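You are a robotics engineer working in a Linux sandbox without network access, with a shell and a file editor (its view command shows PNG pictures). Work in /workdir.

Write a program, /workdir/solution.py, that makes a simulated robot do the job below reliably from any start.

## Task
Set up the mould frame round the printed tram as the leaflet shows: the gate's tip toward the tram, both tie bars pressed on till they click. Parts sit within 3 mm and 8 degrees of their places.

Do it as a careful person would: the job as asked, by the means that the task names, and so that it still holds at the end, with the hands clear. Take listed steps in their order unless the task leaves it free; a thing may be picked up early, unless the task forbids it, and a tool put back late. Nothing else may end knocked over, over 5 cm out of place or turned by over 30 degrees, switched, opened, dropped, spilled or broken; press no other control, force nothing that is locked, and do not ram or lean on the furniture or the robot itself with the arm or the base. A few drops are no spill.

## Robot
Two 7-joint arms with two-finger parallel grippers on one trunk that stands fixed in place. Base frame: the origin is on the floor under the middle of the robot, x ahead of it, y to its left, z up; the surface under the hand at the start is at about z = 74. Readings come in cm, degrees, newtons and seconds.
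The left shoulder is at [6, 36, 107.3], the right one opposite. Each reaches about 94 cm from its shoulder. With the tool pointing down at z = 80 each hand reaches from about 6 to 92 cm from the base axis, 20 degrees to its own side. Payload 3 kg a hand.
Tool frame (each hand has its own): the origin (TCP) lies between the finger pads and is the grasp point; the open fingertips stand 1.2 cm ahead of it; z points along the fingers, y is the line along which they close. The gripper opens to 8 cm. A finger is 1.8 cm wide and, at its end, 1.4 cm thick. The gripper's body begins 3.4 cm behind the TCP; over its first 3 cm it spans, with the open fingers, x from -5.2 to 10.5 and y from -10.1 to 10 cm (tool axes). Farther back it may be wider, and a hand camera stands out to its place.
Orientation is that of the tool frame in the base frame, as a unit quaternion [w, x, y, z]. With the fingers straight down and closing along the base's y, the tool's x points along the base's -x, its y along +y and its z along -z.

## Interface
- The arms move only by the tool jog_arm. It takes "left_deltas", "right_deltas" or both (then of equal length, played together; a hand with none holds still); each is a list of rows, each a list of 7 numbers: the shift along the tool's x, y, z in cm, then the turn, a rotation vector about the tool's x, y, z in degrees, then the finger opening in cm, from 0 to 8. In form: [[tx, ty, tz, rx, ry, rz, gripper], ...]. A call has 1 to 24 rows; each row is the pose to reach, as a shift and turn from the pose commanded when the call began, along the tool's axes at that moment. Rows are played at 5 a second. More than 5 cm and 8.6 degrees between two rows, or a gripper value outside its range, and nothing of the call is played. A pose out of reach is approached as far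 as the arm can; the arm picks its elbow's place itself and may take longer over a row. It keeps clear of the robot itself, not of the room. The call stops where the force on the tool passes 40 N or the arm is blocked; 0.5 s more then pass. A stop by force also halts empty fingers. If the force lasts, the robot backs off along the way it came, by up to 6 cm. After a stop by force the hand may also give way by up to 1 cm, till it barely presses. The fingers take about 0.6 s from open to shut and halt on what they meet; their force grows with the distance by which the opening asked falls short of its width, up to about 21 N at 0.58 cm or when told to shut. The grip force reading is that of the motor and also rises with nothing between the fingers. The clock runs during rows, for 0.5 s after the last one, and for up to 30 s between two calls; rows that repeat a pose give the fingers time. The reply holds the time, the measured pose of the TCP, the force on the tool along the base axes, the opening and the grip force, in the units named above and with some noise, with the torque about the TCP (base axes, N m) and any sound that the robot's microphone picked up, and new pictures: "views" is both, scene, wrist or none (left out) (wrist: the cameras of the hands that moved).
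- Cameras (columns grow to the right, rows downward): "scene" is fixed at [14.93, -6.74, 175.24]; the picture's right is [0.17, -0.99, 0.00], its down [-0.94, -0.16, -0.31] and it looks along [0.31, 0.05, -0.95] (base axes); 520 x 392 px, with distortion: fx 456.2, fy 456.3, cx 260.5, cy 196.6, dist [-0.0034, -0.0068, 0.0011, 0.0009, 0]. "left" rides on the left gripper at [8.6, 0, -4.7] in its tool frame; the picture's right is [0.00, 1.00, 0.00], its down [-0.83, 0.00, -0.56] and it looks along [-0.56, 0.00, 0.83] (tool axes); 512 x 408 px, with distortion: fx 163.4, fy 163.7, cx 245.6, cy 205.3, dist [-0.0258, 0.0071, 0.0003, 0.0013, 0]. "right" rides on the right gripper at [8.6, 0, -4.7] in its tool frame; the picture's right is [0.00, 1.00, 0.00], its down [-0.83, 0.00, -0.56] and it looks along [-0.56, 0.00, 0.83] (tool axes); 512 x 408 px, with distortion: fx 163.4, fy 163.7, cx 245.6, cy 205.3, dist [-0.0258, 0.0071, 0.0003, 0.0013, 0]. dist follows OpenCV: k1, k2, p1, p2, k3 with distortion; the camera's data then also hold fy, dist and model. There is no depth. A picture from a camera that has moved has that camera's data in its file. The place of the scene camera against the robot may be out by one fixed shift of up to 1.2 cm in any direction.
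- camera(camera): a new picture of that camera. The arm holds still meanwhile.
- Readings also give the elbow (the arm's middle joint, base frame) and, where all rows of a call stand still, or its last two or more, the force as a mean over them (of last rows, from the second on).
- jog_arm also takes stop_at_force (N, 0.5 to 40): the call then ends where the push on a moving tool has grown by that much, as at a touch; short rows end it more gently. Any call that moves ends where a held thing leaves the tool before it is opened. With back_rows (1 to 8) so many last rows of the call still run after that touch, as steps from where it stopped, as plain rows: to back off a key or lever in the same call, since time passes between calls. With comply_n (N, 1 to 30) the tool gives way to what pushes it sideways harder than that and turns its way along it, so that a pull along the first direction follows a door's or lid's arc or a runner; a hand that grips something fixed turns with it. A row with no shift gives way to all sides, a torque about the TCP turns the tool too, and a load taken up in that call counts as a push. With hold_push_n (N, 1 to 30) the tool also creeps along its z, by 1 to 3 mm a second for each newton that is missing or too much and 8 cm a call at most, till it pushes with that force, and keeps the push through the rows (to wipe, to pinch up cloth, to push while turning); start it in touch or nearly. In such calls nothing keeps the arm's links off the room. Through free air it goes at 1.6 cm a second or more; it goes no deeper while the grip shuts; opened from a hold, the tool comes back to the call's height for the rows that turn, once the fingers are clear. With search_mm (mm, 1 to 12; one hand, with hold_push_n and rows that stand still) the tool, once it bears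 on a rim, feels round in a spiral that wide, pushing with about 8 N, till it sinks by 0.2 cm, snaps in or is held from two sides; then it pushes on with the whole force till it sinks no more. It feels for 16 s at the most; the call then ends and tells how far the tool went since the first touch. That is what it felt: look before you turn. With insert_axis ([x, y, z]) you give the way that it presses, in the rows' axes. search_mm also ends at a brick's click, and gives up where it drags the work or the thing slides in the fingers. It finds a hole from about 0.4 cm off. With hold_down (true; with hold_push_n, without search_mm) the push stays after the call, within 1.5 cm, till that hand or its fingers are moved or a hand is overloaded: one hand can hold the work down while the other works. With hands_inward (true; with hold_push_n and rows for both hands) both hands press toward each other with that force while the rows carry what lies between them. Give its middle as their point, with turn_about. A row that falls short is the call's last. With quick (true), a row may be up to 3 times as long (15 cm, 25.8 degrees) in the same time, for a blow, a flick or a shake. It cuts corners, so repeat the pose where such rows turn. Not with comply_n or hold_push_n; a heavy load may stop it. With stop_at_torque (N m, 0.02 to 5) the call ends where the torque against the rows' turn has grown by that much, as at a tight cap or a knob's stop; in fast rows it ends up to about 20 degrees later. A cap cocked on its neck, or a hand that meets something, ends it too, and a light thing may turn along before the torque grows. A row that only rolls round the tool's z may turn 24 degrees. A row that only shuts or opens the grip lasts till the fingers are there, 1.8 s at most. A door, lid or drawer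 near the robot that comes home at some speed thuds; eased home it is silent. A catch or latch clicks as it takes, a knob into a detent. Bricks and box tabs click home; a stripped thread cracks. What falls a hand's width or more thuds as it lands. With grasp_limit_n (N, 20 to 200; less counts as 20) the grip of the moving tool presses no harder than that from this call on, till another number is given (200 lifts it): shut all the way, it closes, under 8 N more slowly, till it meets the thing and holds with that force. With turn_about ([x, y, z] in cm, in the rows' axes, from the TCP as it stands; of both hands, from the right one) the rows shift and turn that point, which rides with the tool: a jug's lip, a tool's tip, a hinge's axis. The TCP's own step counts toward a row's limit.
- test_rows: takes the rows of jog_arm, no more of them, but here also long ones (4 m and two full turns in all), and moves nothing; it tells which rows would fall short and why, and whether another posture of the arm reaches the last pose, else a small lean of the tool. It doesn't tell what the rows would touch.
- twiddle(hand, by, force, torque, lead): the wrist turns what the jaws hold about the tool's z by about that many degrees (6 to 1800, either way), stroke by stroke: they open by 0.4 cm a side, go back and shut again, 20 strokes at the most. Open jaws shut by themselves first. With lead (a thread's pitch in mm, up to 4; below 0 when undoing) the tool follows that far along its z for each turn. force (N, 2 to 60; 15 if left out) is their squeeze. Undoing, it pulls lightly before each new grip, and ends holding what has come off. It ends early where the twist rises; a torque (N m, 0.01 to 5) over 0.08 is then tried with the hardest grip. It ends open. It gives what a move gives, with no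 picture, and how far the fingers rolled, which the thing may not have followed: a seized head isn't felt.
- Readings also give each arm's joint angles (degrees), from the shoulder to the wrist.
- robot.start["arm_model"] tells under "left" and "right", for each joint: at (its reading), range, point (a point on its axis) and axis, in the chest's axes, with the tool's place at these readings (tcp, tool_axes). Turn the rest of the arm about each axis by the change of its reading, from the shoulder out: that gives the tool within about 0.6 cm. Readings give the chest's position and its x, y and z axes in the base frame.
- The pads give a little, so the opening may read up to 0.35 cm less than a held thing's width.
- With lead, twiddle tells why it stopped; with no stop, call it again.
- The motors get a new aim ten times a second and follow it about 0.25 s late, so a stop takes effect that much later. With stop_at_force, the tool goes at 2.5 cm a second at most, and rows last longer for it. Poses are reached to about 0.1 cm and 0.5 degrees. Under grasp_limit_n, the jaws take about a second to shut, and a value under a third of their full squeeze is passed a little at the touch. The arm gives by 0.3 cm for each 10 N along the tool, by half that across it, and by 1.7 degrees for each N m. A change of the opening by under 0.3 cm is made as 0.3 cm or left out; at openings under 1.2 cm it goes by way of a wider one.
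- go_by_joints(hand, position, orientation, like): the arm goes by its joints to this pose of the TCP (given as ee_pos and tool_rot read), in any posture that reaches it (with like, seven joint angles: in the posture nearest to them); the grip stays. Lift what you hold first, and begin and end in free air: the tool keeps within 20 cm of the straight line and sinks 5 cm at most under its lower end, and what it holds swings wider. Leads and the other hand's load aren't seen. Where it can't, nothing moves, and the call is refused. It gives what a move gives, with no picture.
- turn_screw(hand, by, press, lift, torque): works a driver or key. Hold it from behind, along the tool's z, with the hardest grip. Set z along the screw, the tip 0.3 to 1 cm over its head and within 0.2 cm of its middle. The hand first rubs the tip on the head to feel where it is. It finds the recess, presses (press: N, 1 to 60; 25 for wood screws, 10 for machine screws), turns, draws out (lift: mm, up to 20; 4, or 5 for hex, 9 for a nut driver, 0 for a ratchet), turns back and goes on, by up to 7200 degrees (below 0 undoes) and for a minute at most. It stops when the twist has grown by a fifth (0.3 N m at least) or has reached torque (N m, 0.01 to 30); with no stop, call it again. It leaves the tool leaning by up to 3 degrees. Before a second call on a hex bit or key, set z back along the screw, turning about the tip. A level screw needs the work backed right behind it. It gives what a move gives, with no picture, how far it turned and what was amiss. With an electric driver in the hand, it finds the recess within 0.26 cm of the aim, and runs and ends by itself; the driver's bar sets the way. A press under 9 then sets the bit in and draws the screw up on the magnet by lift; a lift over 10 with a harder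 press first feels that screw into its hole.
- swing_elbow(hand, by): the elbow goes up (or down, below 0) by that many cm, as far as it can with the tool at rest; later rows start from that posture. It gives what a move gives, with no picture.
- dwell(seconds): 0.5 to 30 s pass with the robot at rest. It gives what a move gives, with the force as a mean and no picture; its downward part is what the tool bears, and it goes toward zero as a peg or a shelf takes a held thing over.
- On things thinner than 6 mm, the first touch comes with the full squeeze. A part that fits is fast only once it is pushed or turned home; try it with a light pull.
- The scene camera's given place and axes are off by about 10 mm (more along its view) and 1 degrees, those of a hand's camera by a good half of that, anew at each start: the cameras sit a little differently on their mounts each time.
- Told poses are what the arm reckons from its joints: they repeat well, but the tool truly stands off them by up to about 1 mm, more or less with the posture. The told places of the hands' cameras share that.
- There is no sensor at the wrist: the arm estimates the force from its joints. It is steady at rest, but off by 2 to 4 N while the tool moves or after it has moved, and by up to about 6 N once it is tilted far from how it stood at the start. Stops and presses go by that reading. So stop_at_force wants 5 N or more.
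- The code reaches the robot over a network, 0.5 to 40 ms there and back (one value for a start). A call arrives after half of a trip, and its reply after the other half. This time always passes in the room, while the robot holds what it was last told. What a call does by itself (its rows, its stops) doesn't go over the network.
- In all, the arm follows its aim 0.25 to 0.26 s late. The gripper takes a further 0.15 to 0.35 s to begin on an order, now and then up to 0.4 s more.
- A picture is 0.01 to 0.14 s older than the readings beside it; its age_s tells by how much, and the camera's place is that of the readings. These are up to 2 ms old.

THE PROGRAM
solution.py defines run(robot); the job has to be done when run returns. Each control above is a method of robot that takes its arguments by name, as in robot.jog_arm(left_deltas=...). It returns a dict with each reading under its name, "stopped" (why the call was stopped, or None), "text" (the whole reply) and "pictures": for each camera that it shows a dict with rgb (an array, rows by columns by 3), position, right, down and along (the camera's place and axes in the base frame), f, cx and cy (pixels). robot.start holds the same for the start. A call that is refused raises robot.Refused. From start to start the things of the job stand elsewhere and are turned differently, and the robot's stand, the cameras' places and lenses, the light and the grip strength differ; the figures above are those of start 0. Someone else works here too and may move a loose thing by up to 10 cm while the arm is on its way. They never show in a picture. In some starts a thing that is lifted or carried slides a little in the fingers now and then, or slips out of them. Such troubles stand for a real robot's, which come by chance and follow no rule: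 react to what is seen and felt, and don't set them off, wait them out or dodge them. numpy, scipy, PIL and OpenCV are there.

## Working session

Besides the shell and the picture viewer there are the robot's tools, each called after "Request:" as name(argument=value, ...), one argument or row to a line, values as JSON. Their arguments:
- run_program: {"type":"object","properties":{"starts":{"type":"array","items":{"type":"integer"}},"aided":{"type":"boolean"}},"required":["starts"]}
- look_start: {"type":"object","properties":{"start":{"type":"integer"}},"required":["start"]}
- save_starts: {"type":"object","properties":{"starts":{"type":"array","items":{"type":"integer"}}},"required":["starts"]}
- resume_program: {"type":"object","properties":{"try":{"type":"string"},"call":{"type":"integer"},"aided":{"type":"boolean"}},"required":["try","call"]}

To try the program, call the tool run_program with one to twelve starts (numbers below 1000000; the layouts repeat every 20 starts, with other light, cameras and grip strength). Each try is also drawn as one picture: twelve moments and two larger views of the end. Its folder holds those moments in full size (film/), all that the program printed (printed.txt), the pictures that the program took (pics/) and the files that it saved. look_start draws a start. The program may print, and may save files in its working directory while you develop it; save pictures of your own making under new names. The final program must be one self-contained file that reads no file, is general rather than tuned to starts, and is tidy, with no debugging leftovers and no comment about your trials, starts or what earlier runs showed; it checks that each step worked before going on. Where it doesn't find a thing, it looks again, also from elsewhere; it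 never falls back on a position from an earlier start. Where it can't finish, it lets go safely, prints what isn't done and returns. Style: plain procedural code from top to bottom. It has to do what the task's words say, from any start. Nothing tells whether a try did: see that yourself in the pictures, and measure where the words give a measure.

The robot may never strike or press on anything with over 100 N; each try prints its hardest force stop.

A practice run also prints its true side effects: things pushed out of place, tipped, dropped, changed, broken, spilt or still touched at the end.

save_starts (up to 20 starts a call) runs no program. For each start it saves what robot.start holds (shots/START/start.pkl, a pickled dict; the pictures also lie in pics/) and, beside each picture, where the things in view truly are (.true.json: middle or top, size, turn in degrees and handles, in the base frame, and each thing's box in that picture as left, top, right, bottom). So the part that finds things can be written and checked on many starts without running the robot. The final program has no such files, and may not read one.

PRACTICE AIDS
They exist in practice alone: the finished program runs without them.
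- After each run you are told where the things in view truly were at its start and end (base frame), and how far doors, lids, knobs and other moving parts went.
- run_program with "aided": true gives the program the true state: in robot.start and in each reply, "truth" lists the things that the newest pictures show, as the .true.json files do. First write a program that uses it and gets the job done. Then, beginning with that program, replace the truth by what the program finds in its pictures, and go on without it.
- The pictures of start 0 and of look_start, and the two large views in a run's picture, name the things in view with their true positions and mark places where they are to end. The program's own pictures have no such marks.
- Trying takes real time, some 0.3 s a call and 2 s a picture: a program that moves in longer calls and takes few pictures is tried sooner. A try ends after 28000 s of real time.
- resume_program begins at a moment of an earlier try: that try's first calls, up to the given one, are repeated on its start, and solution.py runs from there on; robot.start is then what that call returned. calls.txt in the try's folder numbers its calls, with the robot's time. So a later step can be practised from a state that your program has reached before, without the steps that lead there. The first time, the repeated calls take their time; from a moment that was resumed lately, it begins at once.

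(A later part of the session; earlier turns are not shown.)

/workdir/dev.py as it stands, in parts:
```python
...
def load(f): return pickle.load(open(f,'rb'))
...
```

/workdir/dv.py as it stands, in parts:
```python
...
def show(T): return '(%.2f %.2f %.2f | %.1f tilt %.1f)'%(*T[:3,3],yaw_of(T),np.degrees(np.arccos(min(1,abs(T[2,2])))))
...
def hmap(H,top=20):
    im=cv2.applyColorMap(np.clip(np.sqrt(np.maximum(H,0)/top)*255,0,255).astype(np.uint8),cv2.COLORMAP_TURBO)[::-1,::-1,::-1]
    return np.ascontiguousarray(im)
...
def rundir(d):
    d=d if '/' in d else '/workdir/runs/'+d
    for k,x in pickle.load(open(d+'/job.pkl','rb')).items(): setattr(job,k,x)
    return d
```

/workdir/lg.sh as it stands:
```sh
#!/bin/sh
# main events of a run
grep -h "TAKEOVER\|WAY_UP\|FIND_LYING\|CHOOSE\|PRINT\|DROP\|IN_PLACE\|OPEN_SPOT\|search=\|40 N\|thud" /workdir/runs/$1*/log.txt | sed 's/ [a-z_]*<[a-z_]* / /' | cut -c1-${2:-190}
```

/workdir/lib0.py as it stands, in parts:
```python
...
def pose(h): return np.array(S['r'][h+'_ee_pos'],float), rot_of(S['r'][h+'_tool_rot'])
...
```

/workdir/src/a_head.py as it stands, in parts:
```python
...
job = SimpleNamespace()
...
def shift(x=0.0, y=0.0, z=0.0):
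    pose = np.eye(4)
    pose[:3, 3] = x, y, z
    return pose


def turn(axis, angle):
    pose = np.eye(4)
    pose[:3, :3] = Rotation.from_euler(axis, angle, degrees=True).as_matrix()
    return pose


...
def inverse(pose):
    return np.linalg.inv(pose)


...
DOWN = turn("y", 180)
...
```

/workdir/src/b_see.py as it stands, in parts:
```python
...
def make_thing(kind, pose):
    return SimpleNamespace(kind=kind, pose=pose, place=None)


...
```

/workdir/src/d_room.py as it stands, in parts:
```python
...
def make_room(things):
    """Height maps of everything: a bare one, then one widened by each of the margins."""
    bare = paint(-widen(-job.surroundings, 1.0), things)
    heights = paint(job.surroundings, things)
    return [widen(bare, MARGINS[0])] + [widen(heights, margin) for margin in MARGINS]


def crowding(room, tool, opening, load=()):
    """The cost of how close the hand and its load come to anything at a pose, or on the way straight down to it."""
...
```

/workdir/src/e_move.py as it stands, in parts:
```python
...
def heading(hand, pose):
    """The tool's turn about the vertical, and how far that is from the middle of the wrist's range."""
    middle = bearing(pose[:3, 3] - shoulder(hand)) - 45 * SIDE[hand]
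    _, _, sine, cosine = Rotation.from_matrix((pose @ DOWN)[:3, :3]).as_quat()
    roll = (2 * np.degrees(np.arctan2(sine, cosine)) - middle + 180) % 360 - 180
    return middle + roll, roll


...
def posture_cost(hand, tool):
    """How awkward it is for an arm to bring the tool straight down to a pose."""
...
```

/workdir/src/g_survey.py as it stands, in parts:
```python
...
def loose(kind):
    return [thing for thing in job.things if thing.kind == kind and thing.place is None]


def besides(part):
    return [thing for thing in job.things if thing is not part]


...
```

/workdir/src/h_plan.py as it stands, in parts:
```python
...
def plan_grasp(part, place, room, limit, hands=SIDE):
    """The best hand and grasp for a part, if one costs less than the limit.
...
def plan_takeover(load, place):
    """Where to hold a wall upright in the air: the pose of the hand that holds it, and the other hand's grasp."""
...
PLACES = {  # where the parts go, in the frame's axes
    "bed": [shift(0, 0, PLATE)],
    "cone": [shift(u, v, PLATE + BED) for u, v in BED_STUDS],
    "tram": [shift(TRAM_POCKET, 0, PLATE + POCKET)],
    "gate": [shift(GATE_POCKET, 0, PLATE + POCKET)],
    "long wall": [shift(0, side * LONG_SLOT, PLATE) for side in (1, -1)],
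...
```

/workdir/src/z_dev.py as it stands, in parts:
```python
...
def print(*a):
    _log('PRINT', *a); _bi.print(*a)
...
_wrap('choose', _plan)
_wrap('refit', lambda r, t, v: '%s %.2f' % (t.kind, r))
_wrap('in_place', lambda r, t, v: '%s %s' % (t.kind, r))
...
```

Request:
run_program(
  starts=[20,21],
  aided=true,
)

```text
start 20: the program crashed; ended at 364 s after 221 calls; force stops 0; side effects: mould wall3 is still touched; picture: runs/026_start20/film.png
truly, at the start (base frame, cm): parting bed middle [66.2, -24.2, 75.1], turned -96.0 degrees; printed tram middle [60.8, 2.5, 75.1], turned 73.0 degrees; pouring gate middle [67.8, -6.8, 74.9], turned 36.0 degrees; locating cone middle [58.8, -12.8, 74.8], turned -63.0 degrees; locating cone middle [40.1, -16.6, 74.8], turned 0.0 degrees; locating cone middle [48.1, -21.7, 74.8], turned -35.0 degrees; long mould wall middle [47.7, 20.3, 77.3], turned -62.0 degrees; long mould wall middle [43.6, 18.2, 77.3], turned -62.0 degrees; short mould wall middle [39.5, 16.0, 77.3], turned -62.0 degrees; short mould wall middle [35.5, 13.9, 77.3], turned -62.0 degrees; tie bar middle [66.0, 24.0, 74.6], turned -35.0 degrees; tie bar middle [41.5, -10.3, 74.6], turned -24.0 degrees; green plug middle [55.2, 40.7, 74.7], turned -90.0 degrees; green plug middle [55.2, 47.3, 74.7], turned -90.0 degrees; filter housing middle [61.8, -41.5, 76.0], turned -95.0 degrees; dust filter middle [51.8, -35.5, 75.0], turned 90.0 degrees
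truly, at the end (base frame, cm): parting bed middle [66.2, -24.2, 75.1], turned -96.0 degrees; printed tram middle [60.8, 2.5, 75.1], turned 73.0 degrees; pouring gate middle [67.8, -6.8, 74.9], turned 36.0 degrees; locating cone middle [58.8, -12.8, 74.8], turned -63.0 degrees; locating cone middle [40.1, -16.6, 74.8], turned 0.0 degrees; locating cone middle [48.1, -21.7, 74.8], turned -35.0 degrees; long mould wall middle [56.0, 0.0, 77.7], turned -90.0 degrees; long mould wall middle [49.7, 0.0, 77.7], turned -90.0 degrees; short mould wall middle [39.5, 16.0, 77.3], turned -62.0 degrees; short mould wall middle [48.0, 0.0, 96.6], turned 155.0 degrees; tie bar middle [66.0, 24.0, 74.6], turned -35.0 degrees; tie bar middle [41.5, -10.3, 74.6], turned -24.0 degrees; slotted block middle [41.6, 17.1, 74.9], turned -62.0 degrees; mould leaflet middle [82.8, -1.9, 87.3], turned -85.0 degrees; dust filter middle [51.8, -35.5, 75.0], turned 90.0 degrees
long wall: it slipped out of the fingers
short wall: it slipped out of the fingers
Traceback (most recent call last):
  File "solution.py", line 1977, in run
    _run(_Robot(robot))
    ~~~~^^^^^^^^^^^^^^^
  File "solution.py", line 1872, in run
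    while steps and fill(*steps[0]):
                    ~~~~^^^^^^^^^^^
  File "solution.py", line 2021, in fill
    return kind in _SKIP or _fill2(kind, place)
                            ~~~~~~^^^^^^^^^^^^^
  File "solution.py", line 2013, in fill
    ok = _fill1(kind, place)
  File "solution.py", line 2010, in fill
    return _fill(kind, place)
  File "solution.py", line 1833, in fill
    load = hand_over(plan, place) if "wall" in kind and plan.goal is None else plan
           ~~~~~~~~~^^^^^^^^^^^^^
  File "solution.py", line 1634, in hand_over
    check(refit(plan.part, views, 5) > FAINT, "the other hand does not see it")
          ~~~~~^^^^^^^^^^^^^^^^^^^^^
  File "solution.py", line 1936, in wrapped
    s = text(r, *a)
TypeError: <lambda>() takes 3 positional arguments but 4 were given

start 21: the program crashed; ended at 687 s after 422 calls; force stops 1, the hardest at 40 N; side effects: mould wall0 is still touched; picture: runs/026_start21/film.png
truly, at the start (base frame, cm): parting bed middle [39.7, 8.8, 75.1], turned 15.0 degrees; printed tram middle [58.5, -16.5, 75.1], turned -91.0 degrees; pouring gate middle [39.1, -14.6, 74.9], turned -40.0 degrees; locating cone middle [69.2, -2.9, 74.8], turned -120.0 degrees; locating cone middle [54.3, -18.5, 74.8], turned -7.0 degrees; locating cone middle [42.0, -3.9, 74.8], turned 21.0 degrees; long mould wall middle [61.4, 26.8, 77.3], turned -123.0 degrees; long mould wall middle [57.6, 29.3, 77.3], turned -123.0 degrees; short mould wall middle [53.7, 31.8, 77.3], turned -123.0 degrees; short mould wall middle [49.8, 34.3, 77.3], turned -123.0 degrees; tie bar middle [40.2, 20.6, 74.6], turned 126.0 degrees; tie bar middle [58.9, -7.0, 74.6], turned 166.0 degrees; dust filter middle [51.8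, -25.5, 75.0], turned 90.0 degrees; filter housing middle [61.8, -31.5, 76.0], turned -95.0 degrees; slotted block middle [55.6, 30.6, 74.9], turned -123.0 degrees; filter fan middle [44.8, -32.0, 75.0], turned -78.0 degrees
truly, at the end (base frame, cm): parting bed middle [39.7, 8.8, 75.1], turned 15.0 degrees; printed tram middle [58.5, -16.5, 75.1], turned -91.0 degrees; locating cone middle [69.2, -2.9, 74.8], turned -120.0 degrees; locating cone middle [54.3, -18.5, 74.8], turned -7.0 degrees; locating cone middle [42.0, -3.9, 74.8], turned 21.0 degrees; long mould wall middle [47.9, 0.0, 96.5], turned -69.0 degrees; long mould wall middle [55.9, 10.0, 77.7], turned -90.0 degrees; short mould wall middle [53.6, 31.9, 77.3], turned -123.0 degrees; short mould wall middle [49.7, 34.4, 77.3], turned -123.0 degrees; tie bar middle [40.2, 20.6, 74.6], turned 126.0 degrees; tie bar middle [58.9, -7.0, 74.6], turned 166.0 degrees; dust filter middle [51.8, -25.5, 75.0], turned 90.0 degrees; filter fan middle [44.8, -32.0, 75.0], turned -78.0 degrees; filter housing middle [61.8, -31.5, 76.0], turned -95.0 degrees; mould leaflet middle [82.4, 16.3, 87.3], turned -91.0 degrees; slotted block middle [55.5, 30.7, 74.9], turned -123.0 degrees
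long wall: it slipped out of the fingers
long wall: there is no room for the hand beside it
long wall: there is no room for the hand beside it
long wall: there is no room for the hand beside it
long wall: there is no room for the hand beside it
long wall: there is no room for the hand beside it
long wall: there is no room for the hand beside it
long wall: there is no room for the hand beside it
long wall: there is no room for the hand beside it
long wall: there is no room for the hand beside it
long wall: the other hand cannot take it over
Traceback (most recent call last):
  File "solution.py", line 1977, in run
    _run(_Robot(robot))
    ~~~~^^^^^^^^^^^^^^^
  File "solution.py", line 1872, in run
    while steps and fill(*steps[0]):
                    ~~~~^^^^^^^^^^^
  File "solution.py", line 2021, in fill
    return kind in _SKIP or _fill2(kind, place)
                            ~~~~~~^^^^^^^^^^^^^
  File "solution.py", line 2013, in fill
    ok = _fill1(kind, place)
  File "solution.py", line 2010, in fill
    return _fill(kind, place)
  File "solution.py", line 1833, in fill
    load = hand_over(plan, place) if "wall" in kind and plan.goal is None else plan
           ~~~~~~~~~^^^^^^^^^^^^^
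  File "solution.py", line 1634, in hand_over
    check(refit(plan.part, views, 5) > FAINT, "the other hand does not see it")
          ~~~~~^^^^^^^^^^^^^^^^^^^^^
  File "solution.py", line 1936, in wrapped
    s = text(r, *a)
TypeError: <lambda>() takes 3 positional arguments but 4 were given
```

```bash
cd /workdir; sed -i "s/_wrap('refit', lambda r, t, v:/_wrap('refit', lambda r, t, *v:/" src/z_dev.py; ./lg.sh 026_start20 220; echo; ./lg.sh 026_start21 220; tail -22 runs/026_start20/log.txt | cut -c1-220
```

```text
#54 CHOOSE long wall (47.67 20.41 74.80|117.8 t0.0) left cost 0.6 grip (0.00 0.00 4.55|-0.0 t0.0) open 1.8  
#76 DROP long wall (55.94 0.02 86.18|90.1 t0.3)
#76 PRINT long wall: it slipped out of the fingers
#92 FIND_LYING L0 v32+4 long wall (55.88 0.11 77.83) rest0 tilt 0 s0.91 TRUE [55.9, 0.0, 77.7] tilt 0 5s
#92 CHOOSE long wall (55.88 0.11 75.28|-90.0 t0.0) left cost 1.1 grip (0.00 0.00 4.55|180.0 t0.0) open 1.8  
#123 IN_PLACE long wall True 
#123 CHOOSE long wall (43.60 18.24 74.80|117.8 t0.0) left cost 0.6 grip (0.00 0.00 4.55|-0.0 t0.0) open 1.8  
#155 IN_PLACE long wall True 
#155 CHOOSE short wall (35.49 13.88 74.80|117.5 t0.0) right cost 1.4 grip (0.00 0.00 4.55|180.0 t0.0) open 1.8  
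#169 DROP short wall (49.39 -2.96 86.96|-156.3 t0.1)
#169 PRINT short wall: it slipped out of the fingers
#184 FIND_LYING L1 v54+4 short wall (31.77 -6.84 74.23) rest1 tilt 90 s0.88 TRUE [31.8, -6.9, 74.2] tilt 90 4s
#200 RIGHT_WAY_UP  up [ 0.56 -0.83  0.  ] from 8 views 
#200 CHOOSE short wall (30.35 -4.72 74.23|33.9 t90.0) right cost 0.5 grip (2.29 1.39 2.55|135.0 t90.0) open 6.5 RELAY 
#213 PLAN_TAKEOVER (45.39 -0.21 96.55|-69.4 t90.0) short wall (48.00 0.00 94.00|155.6 t0.0) left cost 3.2 grip (-0.60 0.00 4.55|180.0 t0.0) open 1.8  

#54 CHOOSE long wall (61.36 26.89 74.80|57.3 t0.0) left cost 0.7 grip (0.00 0.00 4.55|-0.0 t0.0) open 1.8  
#65 DROP long wall (58.02 16.75 87.95|76.8 t0.3)
#65 PRINT long wall: it slipped out of the fingers
#81 FIND_LYING L0 v30+4 long wall (60.80 14.84 74.28) rest1 tilt 90 s0.88 TRUE [60.9, 14.8, 74.2] tilt 90 5s
#97 RIGHT_WAY_UP  up [ 1.   -0.02  0.  ] from 8 views 
#97 CHOOSE long wall (57.50 29.40 74.86|57.2 t0.1) left cost 0.7 grip (0.00 0.00 4.55|-0.0 t0.0) open 1.8  
#126 IN_PLACE long wall True 
#126 CHOOSE long wall (58.25 14.88 74.28|89.1 t90.0) left cost 3.5 PUSH (62.25 14.82 75.98|30.0 t0.0) to (array([2., 0., 0.]), True) 3s
#154 FIND_LYING L1 v49+4 long wall (61.96 14.76 74.27) rest2 tilt 90 s0.87 TRUE [62.0, 14.7, 74.2] tilt 90 5s
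#168 RIGHT_WAY_UP  up [1.   0.02 0.  ] from 8 views 
#168 CHOOSE long wall (59.41 14.72 74.27|-89.1 t90.0) left cost 4.7 PUSH (63.41 14.78 75.97|30.0 t0.0) to (array([ 1.  , -1.73,  0.  ]), True) 3s
#181 jog l hold_p=6 (63.93 14.03 75.64|29.9 t0.0) miss [-0.53  1.05 -0.02] F [-1.   0.1 -0.6] w0.00 the force on the tool passed its limit at 40 N (the readings are from after the stop); the commanded pose is n 
#197 FIND_LYING L2 v62+4 long wall (62.05 14.60 74.28) rest1 tilt 90 s0.89 TRUE [62.1, 14.5, 74.2] tilt 90 5s
#212 RIGHT_WAY_UP  up [1.   0.02 0.  ] from 8 views 
#212 CHOOSE long wall NONE (59.50 14.56 74.28|90.9 t90.0) 3s
#212 PRINT long wall: there is no room for the hand beside it
#219 CHOOSE long wall NONE (59.51 14.56 74.29|90.8 t88.9) 3s
#219 PRINT long wall: there is no room for the hand beside it
#225 CHOOSE long wall NONE (59.52 14.56 74.32|90.9 t88.0) 3s
#225 PRINT long wall: there is no room for the hand beside it
#231 CHOOSE long wall NONE (59.49 14.54 74.27|90.9 t87.5) 3s
#231 PRINT long wall: there is no room for the hand beside it
#237 CHOOSE long wall NONE (59.50 14.55 74.22|91.0 t87.1) 3s
#237 PRINT long wall: there is no room for the hand beside it
#275 CHOOSE long wall NONE (59.59 14.56 74.10|90.9 t87.9) 3s
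#275 PRINT long wall: there is no room for the hand beside it
#282 CHOOSE long wall NONE (59.53 14.56 74.16|90.9 t87.2) 3s
#282 PRINT long wall: there is no room for the hand beside it
#288 CHOOSE long wall NONE (59.49 14.55 74.17|91.0 t86.8) 3s
#288 PRINT long wall: there is no room for the hand beside it
#294 CHOOSE long wall NONE (59.51 14.54 74.17|91.0 t86.4) 3s
#294 PRINT long wall: there is no room for the hand beside it
#300 CHOOSE long wall (59.50 14.55 74.15|91.1 t86.2) left cost 4.3 PUSH (61.93 20.08 76.19|60.0 t0.0) to (array([1.73, 1.  , 0.  ]), True) 3s
#328 FIND_LYING L3 v117+4 long wall (63.24 15.26 74.27) rest1 tilt 90 s0.87 TRUE [63.3, 15.2, 74.2] tilt 90 5s
#343 RIGHT_WAY_UP  up [1.   0.01 0.  ] from 8 views 
#343 CHOOSE long wall (60.69 15.23 74.27|90.8 t90.0) left cost 1.6 grip (4.44 1.35 2.55|160.0 t90.0) open 6.5 RELAY 
#356 PRINT long wall: the other hand cannot take it over
#356 OPEN_SPOT (51.55 -11.00 74.20|-90.0 t90.0) 
#380 FIND_LYING L4 v131+4 long wall (49.08 -11.04 74.24) rest2 tilt 90 s0.79 TRUE [49.1, -11.0, 74.2] tilt 90 4s
#396 RIGHT_WAY_UP FLIP up [-1.   -0.01 -0.  ] from 8 views 
#396 CHOOSE long wall (51.63 -11.02 74.24|-89.6 t90.0) right cost 0.4 grip (-4.44 1.35 2.55|20.0 t90.0) open 6.5 RELAY 
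#412 PLAN_TAKEOVER (48.36 -4.66 96.55|130.6 t90.0) long wall (48.00 0.00 94.00|110.5 t0.0) left cost 1.6 grip (1.00 -0.00 4.55|-0.0 t0.0) open 1.8  
#204 move<travel jog r  (33.69 -5.57 85.97|-146.5 t45.0) miss [ 0.02 -0.01 -0.03] F [ 0.2 -0.4 -4.2] w6.51  
#205 move<travel jog r  (33.68 -5.55 82.62|-146.0 t45.2) miss [ 0.01  0.01 -0.01] F [ 0.9  0.8 -2.8] w6.51  
#206 refit<come_down fit72 short wall v63 (30.34 -4.71 74.23|34.0 t89.8) d [-0.01  0.01 -0.01 -0.14 -0.16  0.12] s0.95
#206 refit<come_down fit73 short wall v63 (30.34 -4.71 74.22|33.9 t89.6) d [ 0.    0.   -0.01 -0.16 -0.19 -0.06] s0.98
#206 come_down<grip REFIT short wall 0.98 
#207 move<come_down jog r  (33.68 -5.56 82.63|-146.0 t45.2) miss [ 0.01 -0.02 -0.  ] F [ 1.1  0.9 -2.8] w6.51  
#208 creep<lower jog r stop_a=8 (33.68 -5.59 75.65|-146.0 t45.2) miss [ 0.01 -0.05  0.02] F [ 0.3 -0.5 -3.4] w6.51  
#209 creep<come_down jog r stop_a=5 (33.69 -5.53 75.50|-146.0 t45.2) miss [0.02 0.01 0.37] F [-0.1 -0.4 -2. ] w6.51 TOUCH 
#210 come_down<grip jog r  (33.69 -5.54 75.50|-146.0 t45.2) miss [ 0.   -0.01 -0.04] F [ 0.  -0.4 -2.1] w6.51  
#211 refit<grip fit74 short wall v64 (30.34 -4.71 74.22|34.0 t89.4) d [-0.   -0.   -0.   -0.11 -0.1   0.03] s0.96
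#211 refit<grip fit75 short wall v64 (30.34 -4.71 74.21|33.9 t89.3) d [ 0.    0.   -0.   -0.07 -0.07 -0.02] s0.98
#211 grip<pick REFIT short wall 0.98 
#212 set_opening<grip jog r  (33.67 -5.54 75.51|-146.2 t45.0) miss [-0.02 -0.01 -0.03] F [ 0.4 -0.6 -3.6] w4.99  
#213 creep<pick jog r stop_a=18 (33.64 -5.56 78.53|-146.2 t45.0) miss [-0.05 -0.03 -0.01] F [ 1.2 -1.  -6.5] w4.99  
#213 hand_over<fill PLAN_TAKEOVER (45.39 -0.21 96.55|-69.4 t90.0) short wall (48.00 0.00 94.00|155.6 t0.0) left cost 3.2 grip (-0.60 0.00 4.55|180.0 t0.0) open 1.8  
#214 move<travel jog r  (33.51 -5.54 96.58|-146.2 t45.0) miss [-0.18 -0.01  0.03] F [ 1.9 -0.5 -4.9] w4.99  
#216 move<travel jog r  (45.27 -0.21 96.59|-69.5 t89.9) miss [-0.12 -0.    0.04] F [-1.7 -0.4  4.4] w4.99  
#217 hand_over<fill fit76 short wall v65 (47.88 -0.01 94.10|156.4 t0.2) d [ 0.   -0.09 -0.13  0.16 -0.73  0.  ] s0.97
#218 move<travel jog l  (52.12 2.60 106.59|31.3 t0.3) miss [-0.02  0.01 -0.06] F [ 0.3 -0.3 -0.1] w7.98  
#220 move<travel jog l  (46.89 4.96 106.63|101.4 t0.3) miss [ 0.    0.07 -0.02] F [ 0.9 -0.8 -0.5] w7.98  
#221 refit<hand_over fit77 short wall v67 (47.98 -0.12 94.15|154.9 t0.8) d [ 0.1  -0.11  0.05 -0.56  0.71 -1.49] s0.73
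#221 refit<hand_over fit78 short wall v67 (47.98 -0.13 94.14|154.9 t1.0) d [-0.   -0.01 -0.01 -0.3   0.    0.04] s0.83
```

View /workdir/runs/026_start21/film.png

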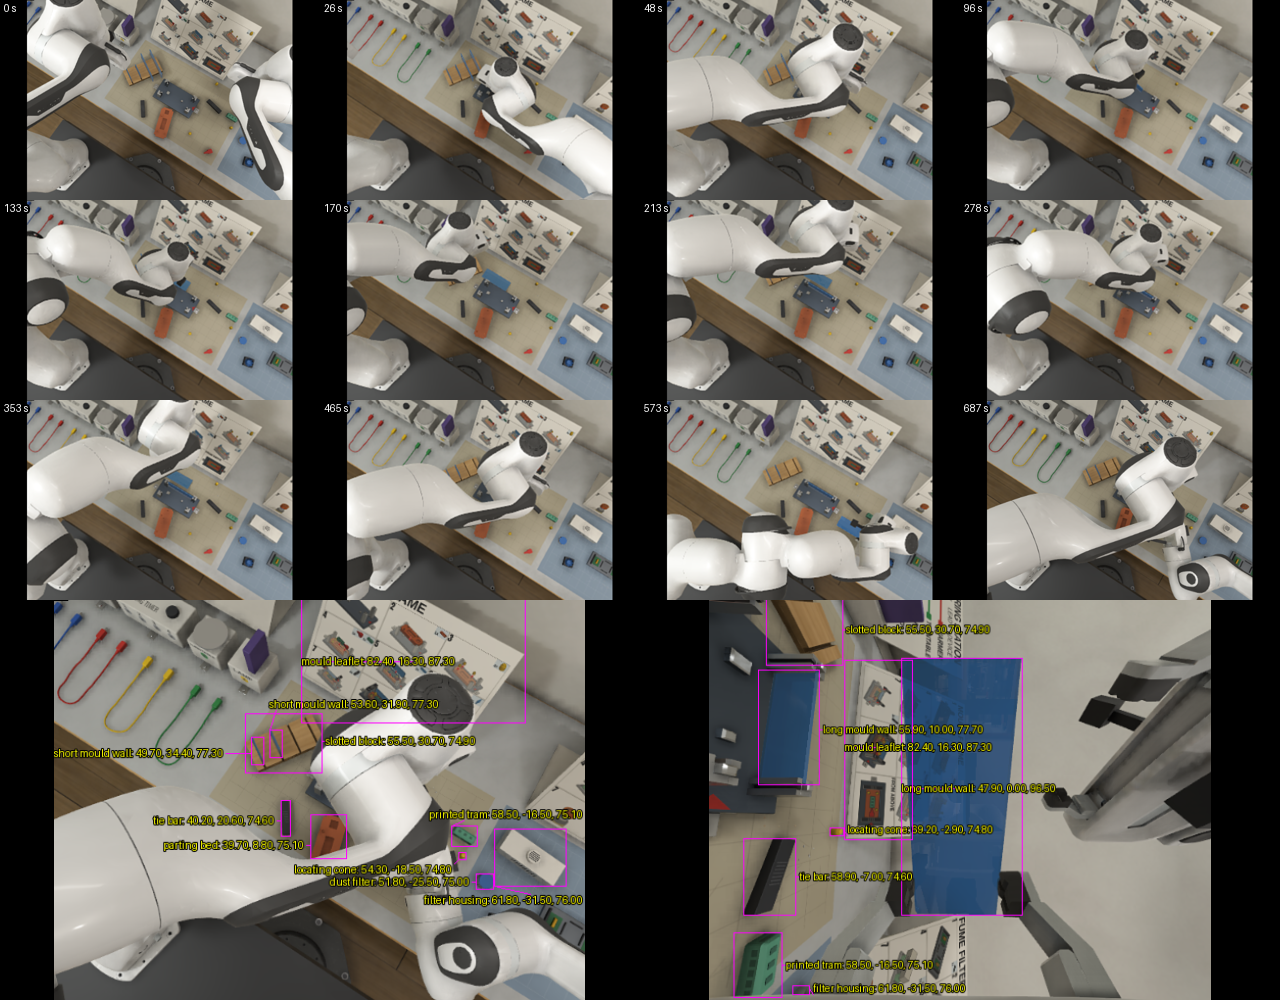

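```bash
cd /workdir; grep -n "^#17[5-9] \|^#18[0-3] " runs/026_start21/log.txt | cut -c1-260; grep "^#35[0-6] " runs/026_start21/log.txt | cut -c1-200; grep -A22 "^#181 " runs/026_start21/raw.txt | cut -c1-400 | head -30
cat > t37.py <<'E'
from dv import *
d=rundir('026_start21'); M=np.load(d+'/maps.npz'); job.surroundings=M['s']; job.mat=M['m']
st=pickle.load(open('/workdir/shots/1/start.pkl','rb')); job.robot=SimpleNamespace(start=st); job.failed=[]
def at(call):
    for n in range(500):
        hand,p,tool,op,things=pickle.load(open(f'{d}/view{n:03d}.pkl','rb'))
        if p['call']>call:
            job.things=[make_thing(k,T) for k,T,_ in things]
            for t,x in zip(job.things,things): t.place=x[2]
            return n
if __name__=='__main__':
    at(344); part=loose('long wall')[0]; place=PLACES['long wall'][1]
    room=make_room(job.things); cv2.imwrite('v/a.png',hmap(room[1])[200:800,250:1050,::-1])
    p=plan_grasp(part,place,make_room(besides(part)),20); print(p.hand,p.cost); p.in_hand=inverse(p.grip); job.things=besides(part)
    import dv
    _pg=dv.plan_grasp
    def pg(w,place,room,lim,hands):
        r=_pg(w,place,room,lim,hands); print(show(w.pose),lim,r and r.cost)
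        for yaw in (0,180):
            T=w.pose@turn('z',yaw)@shift(z=4.55)@DOWN; print('   ',yaw,posture_cost(hands[0],T),crowding(room,T,1.8),heading(hands[0],T)[1],[posture_cost(hands[0],job.things[0].pose@place@turn('z',a)@shift(z=4.55)@DOWN) for a in (0,180)])
        return r
    dv.plan_grasp=pg
    plan_takeover(p,place)
E
python t37.py
```

```text
207:#175 refit<come_down fit56 long wall v58 (59.43 14.67 74.25|-88.7 t89.8) d [ 0.02 -0.05 -0.01  0.23 -0.15  0.37] s0.77
208:#175 refit<come_down fit57 long wall v58 (59.40 14.69 74.24|-89.1 t89.3) d [-0.03  0.02 -0.02 -0.02 -0.57 -0.36] s0.89
209:#175 come_down<push REFIT long wall 0.89 
210:#176 move<come_down jog l  (63.39 14.72 82.99|29.9 t0.1) miss [-0.01 -0.03  0.02] F [-0.3  0.7 -1.1] w0.00  
211:#177 creep<lower jog l stop_a=8 (63.42 14.70 75.96|29.9 t0.1) miss [ 0.02 -0.05 -0.01] F [-1.  -0.3 -0.1] w0.00  
212:#178 creep<come_down jog l stop_a=5 (63.45 14.71 75.65|29.9 t0.1) miss [ 0.05 -0.04  0.18] F [-0.7 -0.1 -0.5] w0.00 TOUCH 
213:#179 come_down<push jog l  (63.45 14.71 75.65|29.9 t0.1) miss [ 0.    0.   -0.04] F [-0.9 -0.3 -0.6] w0.00  
214:#180 creep<push jog l stop_a=5 (63.46 14.71 75.66|29.9 t0.1) miss [0.01 0.   0.46] F [-0.8  0.  -0.7] w0.00 TOUCH 
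215:#181 bear_down<push jog l hold_p=6 (63.93 14.03 75.64|29.9 t0.0) miss [-0.53  1.05 -0.02] F [-1.   0.1 -0.6] w0.00 the force on the tool passed its limit at 40 N (the readings are from after the stop); the commanded pose is n 
216:#181 look_again<fill UNTANGLE l [  10.   42.   10.  109.  -13.   30. -121.] 
217:#182 move<travel jog l  (63.88 14.08 100.05|29.9 t0.1) miss [-0.05  0.05  0.05] F [0.3 0.3 0.2] w0.00  
218:#183 move<travel jog l  (58.49 5.93 99.96|-179.8 t0.2) miss [ 0.03  0.03 -0.04] F [-0.4 -0.2 -1. ] w8.01  
#350 move<come_down jog l  (63.16 19.63 82.61|-89.3 t19.8) miss [-0.04 -0.04 -0.02] F [-1.6 -0.4 -1. ] w6.51  
#351 creep<lower jog l stop_a=8 (63.19 19.68 75.60|-89.2 t19.9) miss [-0.01  0.01 -0.03] F [-0.1  0.2 -0.2] w6.51  
#352 creep<come_down jog l stop_a=5 (63.22 19.70 75.47|-89.3 t19.8) miss [0.02 0.03 0.34] F [ 0.2  0.1 -0.4] w6.51 TOUCH 
#353 come_down<grip jog l  (63.23 19.69 75.47|-89.3 t19.8) miss [ 0.01 -0.01 -0.04] F [ 0.3  0.2 -0.4] w6.51  
#354 refit<grip fit122 long wall v127 (60.71 15.19 74.24|90.8 t89.6) d [ 0.01 -0.01 -0.03  0.1   0.06  0.06] s0.91
#354 refit<grip fit123 long wall v127 (60.71 15.18 74.24|90.8 t89.6) d [-0.   -0.01 -0.    0.06  0.01  0.01] s0.93
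#354 grip<pick REFIT long wall 0.93 
#355 set_opening<grip jog l  (63.23 19.69 75.47|-89.3 t19.9) miss [ 0.01 -0.01 -0.04] F [ 0.3  0.2 -0.7] w4.95  
#356 creep<pick jog l stop_a=18 (63.26 19.71 78.53|-89.2 t19.9) miss [0.04 0.01 0.02] F [ 0.8 -0.5 -2.4] w4.95  
#356 fill<fill PRINT long wall: the other hand cannot take it over
#356 set_down<fill OPEN_SPOT (51.55 -11.00 74.20|-90.0 t90.0) 
#181 jog_arm time: 289.5
left_ee_pos: [63.93, 14.03, 75.64]
left_tool_rot: [0.0, 0.966, 0.258, 0.0]
left_wrist_force: [-1.0, 0.1, -0.6]
left_wrist_torque: [0.21, -0.07, 0.18]
left_grip_width: 0.0
left_grasp_force: 33.5
left_joint angles: [10.5, 41.8, 9.9, 109.0, -13.2, 30.3, -120.7]
left_elbow: [32.39, 29.59, 125.41]
right_ee_pos: [31.94, -59.97, 110.07]
right_tool_rot: [0.001, -0.001, 1.0, 0.002]
right_wrist_force: [-0.7, -1.7, 1.2]
right_wrist_torque: [0.11, -0.16, -0.01]
right_grip_width: 8.01
right_grasp_force: 0.0
right_joint angles: [-62.1, -38.1, 16.8, 148.3, 11.2, 69.0, -52.9]
right_elbow: [1.9, -23.11, 136.97]
left joints allow a turn about the tool's z of: [110.0, -280.0]
chest position: [-0.02, 0.02, 107.28]
chest axes: [[1.0, 0.0, 0.0001], [0.0, 1.0, 0.0], [-0.0001, 0.0, 1.0]]
stops so far: 1, the hardest at 40 N
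stopped in row 3 (left hand): the force on the tool passed its limit at 40 N (the readings are from after the stop); the commanded pose is now the measured one
#182 jog_arm time: 291.7
left 1.6090550599108393
(48.00 0.00 94.00 | 69.4 tilt 0.0) 20.0 None
    0 0.08240516377695634 1.5 -16.202581888478164 [inf, np.float64(0.15366628888308687)]
    180 inf inf 163.79741811152184 [inf, np.float64(0.15366628888308687)]
(48.00 0.00 94.00 | 89.4 tilt 0.0) 19.4 None
    0 0.05759483622304368 1.5 3.7974181115218357 [inf, np.float64(0.15366628888308687)]
    180 inf inf -176.20258188847822 [inf, np.float64(0.15366628888308687)]
(48.00 0.00 94.00 | 49.4 tilt 0.0) 19.4 None
    0 0.12240516377695633 1.5 -36.202581888478164 [inf, np.float64(0.15366628888308687)]
    180 0.7515173795687005 inf 143.7974181115219 [inf, np.float64(0.15366628888308687)]
(54.00 0.00 94.00 | 73.1 tilt 0.0) 19.7 None
    0 0.06747957836027683 1.5 -8.739789180138416 [inf, np.float64(0.15366628888308687)]
    180 inf inf 171.26021081986153 [inf, np.float64(0.15366628888308687)]
(54.00 0.00 94.00 | 93.1 tilt 0.0) 19.1 None
    0 0.07252042163972316 1.5 11.260210819861584 [inf, np.float64(0.15366628888308687)]
    180 inf inf -168.73978918013842 [inf, np.float64(0.15366628888308687)]
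(54.00 0.00 94.00 | 53.1 tilt 0.0) 19.1 None
    0 0.10747957836027688 1.5 -28.739789180138445 [inf, np.float64(0.15366628888308687)]
    180 0.9903267462355707 inf 151.26021081986158 [inf, np.float64(0.15366628888308687)]Traceback (most recent call last):
  File "/workdir/t37.py", line 23, in <module>
    plan_takeover(p,place)
    ~~~~~~~~~~~~~^^^^^^^^^
  File "sol", line 1453, in plan_takeover
  File "sol", line 29, in check
    for t in things:
        ^^^^^^^^^^^^
dv.Setback: the other hand cannot take it over
```

View /workdir/v/a.png

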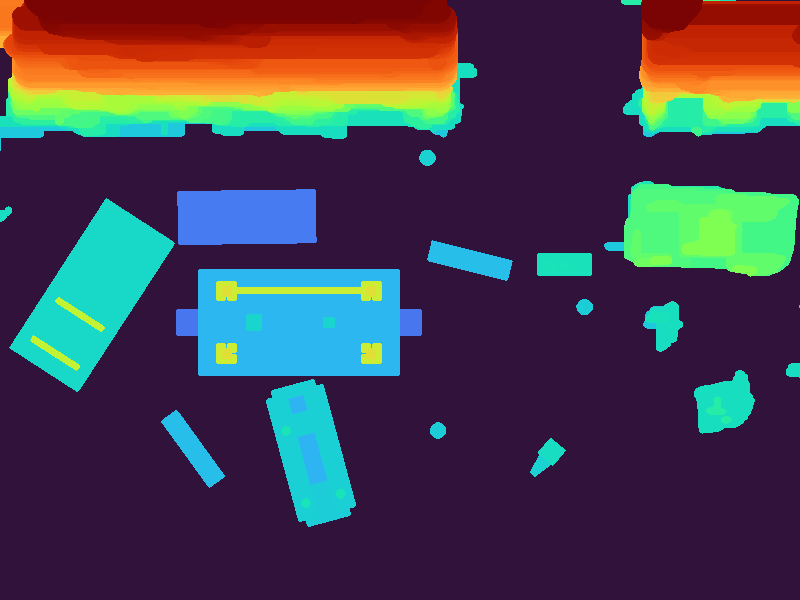

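```bash
cd /workdir; grep -B3 -A1 "hold_p=6" runs/026_start21/log.txt | cut -c1-200; grep -h "hold_p=25" runs/018_start6[0-2]/log.txt | cut -c1-200; grep -h -B2 -A2 "creep<push" runs/01[89]*/log.txt | head -20 | cut -c1-200
```

```text
#134 creep<come_down jog l stop_a=5 (62.19 14.79 75.65|30.1 t0.3) miss [-0.03 -0.03  0.2 ] F [-0.7  0.9  0.2] w0.00 TOUCH 
#135 come_down<push jog l  (62.20 14.80 75.65|30.1 t0.3) miss [ 0.01  0.01 -0.04] F [-0.7  0.7  0.4] w0.00  
#136 creep<push jog l stop_a=5 (62.22 14.79 75.65|30.1 t0.3) miss [0.03 0.   0.45] F [-0.8  1.2 -0.1] w0.00 TOUCH 
#137 bear_down<push jog l hold_p=6 (64.28 14.71 75.64|30.1 t0.2) miss [ 0.06 -0.08 -0.01] F [-1.3 -0.6  8.5] w0.00  
#138 bear_down<push jog l  (64.27 14.73 75.65|30.1 t0.3) miss [-0.01  0.02  0.01] F [-0.7 -1.1  2.3] w0.00  
--
#178 creep<come_down jog l stop_a=5 (63.45 14.71 75.65|29.9 t0.1) miss [ 0.05 -0.04  0.18] F [-0.7 -0.1 -0.5] w0.00 TOUCH 
#179 come_down<push jog l  (63.45 14.71 75.65|29.9 t0.1) miss [ 0.    0.   -0.04] F [-0.9 -0.3 -0.6] w0.00  
#180 creep<push jog l stop_a=5 (63.46 14.71 75.66|29.9 t0.1) miss [0.01 0.   0.46] F [-0.8  0.  -0.7] w0.00 TOUCH 
#181 bear_down<push jog l hold_p=6 (63.93 14.03 75.64|29.9 t0.0) miss [-0.53  1.05 -0.02] F [-1.   0.1 -0.6] w0.00 the force on the tool passed its limit at 40 N (the readings are from after the stop)
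#181 look_again<fill UNTANGLE l [  10.   42.   10.  109.  -13.   30. -121.] 
--
#308 creep<come_down jog l stop_a=5 (61.88 20.10 75.68|59.6 t0.2) miss [-0.01 -0.    0.01] F [-0.5  0.3  0.4] w0.00  
#309 come_down<push jog l  (61.87 20.10 75.68|59.6 t0.2) miss [-0.02 -0.   -0.03] F [-0.5  0.3  0.5] w0.00  
#310 creep<push jog l stop_a=5 (61.89 20.09 75.65|59.6 t0.2) miss [-0.   -0.01  0.45] F [-0.6  0.   0.2] w0.00 TOUCH 
#311 bear_down<push jog l hold_p=6 (63.60 20.99 75.63|59.6 t0.2) miss [-0.02 -0.1  -0.02] F [-3.6 -2.3  7.5] w0.00  
#312 bear_down<push jog l  (63.63 21.04 75.63|59.7 t0.2) miss [0.03 0.05 0.  ] F [-2.3 -0.8  3.5] w0.00  
#382 come_down<push FIND tie bar (73.86 11.66 73.95|84.6 t0.4)0.75 
#384 creep<lower jog l stop_a=8 (75.93 11.53 75.81|174.1 t15.0) miss [ 0.02 -0.02  0.06] F [ 0.4 -0.9  2.1] w0.00  
#385 creep<push jog l stop_a=12 (70.65 11.61 75.82|174.1 t15.0) miss [0.09 0.03 0.07] F [-1.9 -0.2  1.4] w0.00  
#386 creep<push jog l stop_a=8 (71.13 11.64 75.83|174.1 t15.0) miss [0.07 0.06 0.08] F [-0.1  0.5  1.4] w0.00  
#386 look_again<fill UNTANGLE l [ 20.  48.  -0. 101. -11.  17.  25.] 
#393 find_missing<look_again FIND tie bar (69.04 11.86 73.96|84.0 t0.4)0.97 
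--
#367 come_down<push FIND tie bar (38.50 -0.03 73.90|103.6 t0.2)0.84 
#369 creep<lower jog l stop_a=8 (37.01 5.62 75.79|-166.2 t15.3) miss [0.06 0.02 0.08] F [-0.1  0.8  2.8] w0.00  
#371 creep<push jog l stop_a=12 (39.55 -3.93 75.72|-166.2 t15.3) miss [ 0.02 -0.02  0.01] F [0.  1.6 1.6] w0.00  
#372 creep<push jog l stop_a=8 (39.41 -3.47 75.72|-166.4 t15.3) miss [ 0.01 -0.05  0.01] F [0.1 0.1 2.1] w0.00  
#372 look_again<fill UNTANGLE r [ -2. -45. -34. 148. -25.  74. -20.] 
#380 find_missing<look_again FIND tie bar (40.73 -9.21 74.01|103.8 t0.2)0.95 
--
#359 come_down<push FIND tie bar (45.75 2.85 73.93|91.5 t0.2)0.47 
#361 creep<lower jog r stop_a=8 (45.63 -3.00 75.64|-178.5 t14.9) miss [-0.06  0.   -0.02] F [-0.3  0.7 -1.1] w0.00  
#362 creep<push jog r stop_a=12 (45.61 0.86 75.66|-178.5 t14.9) miss [-0.08  0.01 -0.  ] F [ 1.7  1.  -1.1] w0.00  
#363 creep<push jog r stop_a=8 (45.60 0.38 75.64|-178.5 t14.9) miss [-0.09  0.03 -0.02] F [ 0.6 -0.4 -1.1] w0.00  
#363 look_again<fill UNTANGLE l [-21. -38. -19. 148. -12.  69. -32.] 
#371 refit<look_again fit147 block v89 (44.77 15.87 74.06|105.4 t0.2) d [-0.01  0.    0.01 -0.01  0.02 -0.  ] s0.82
```

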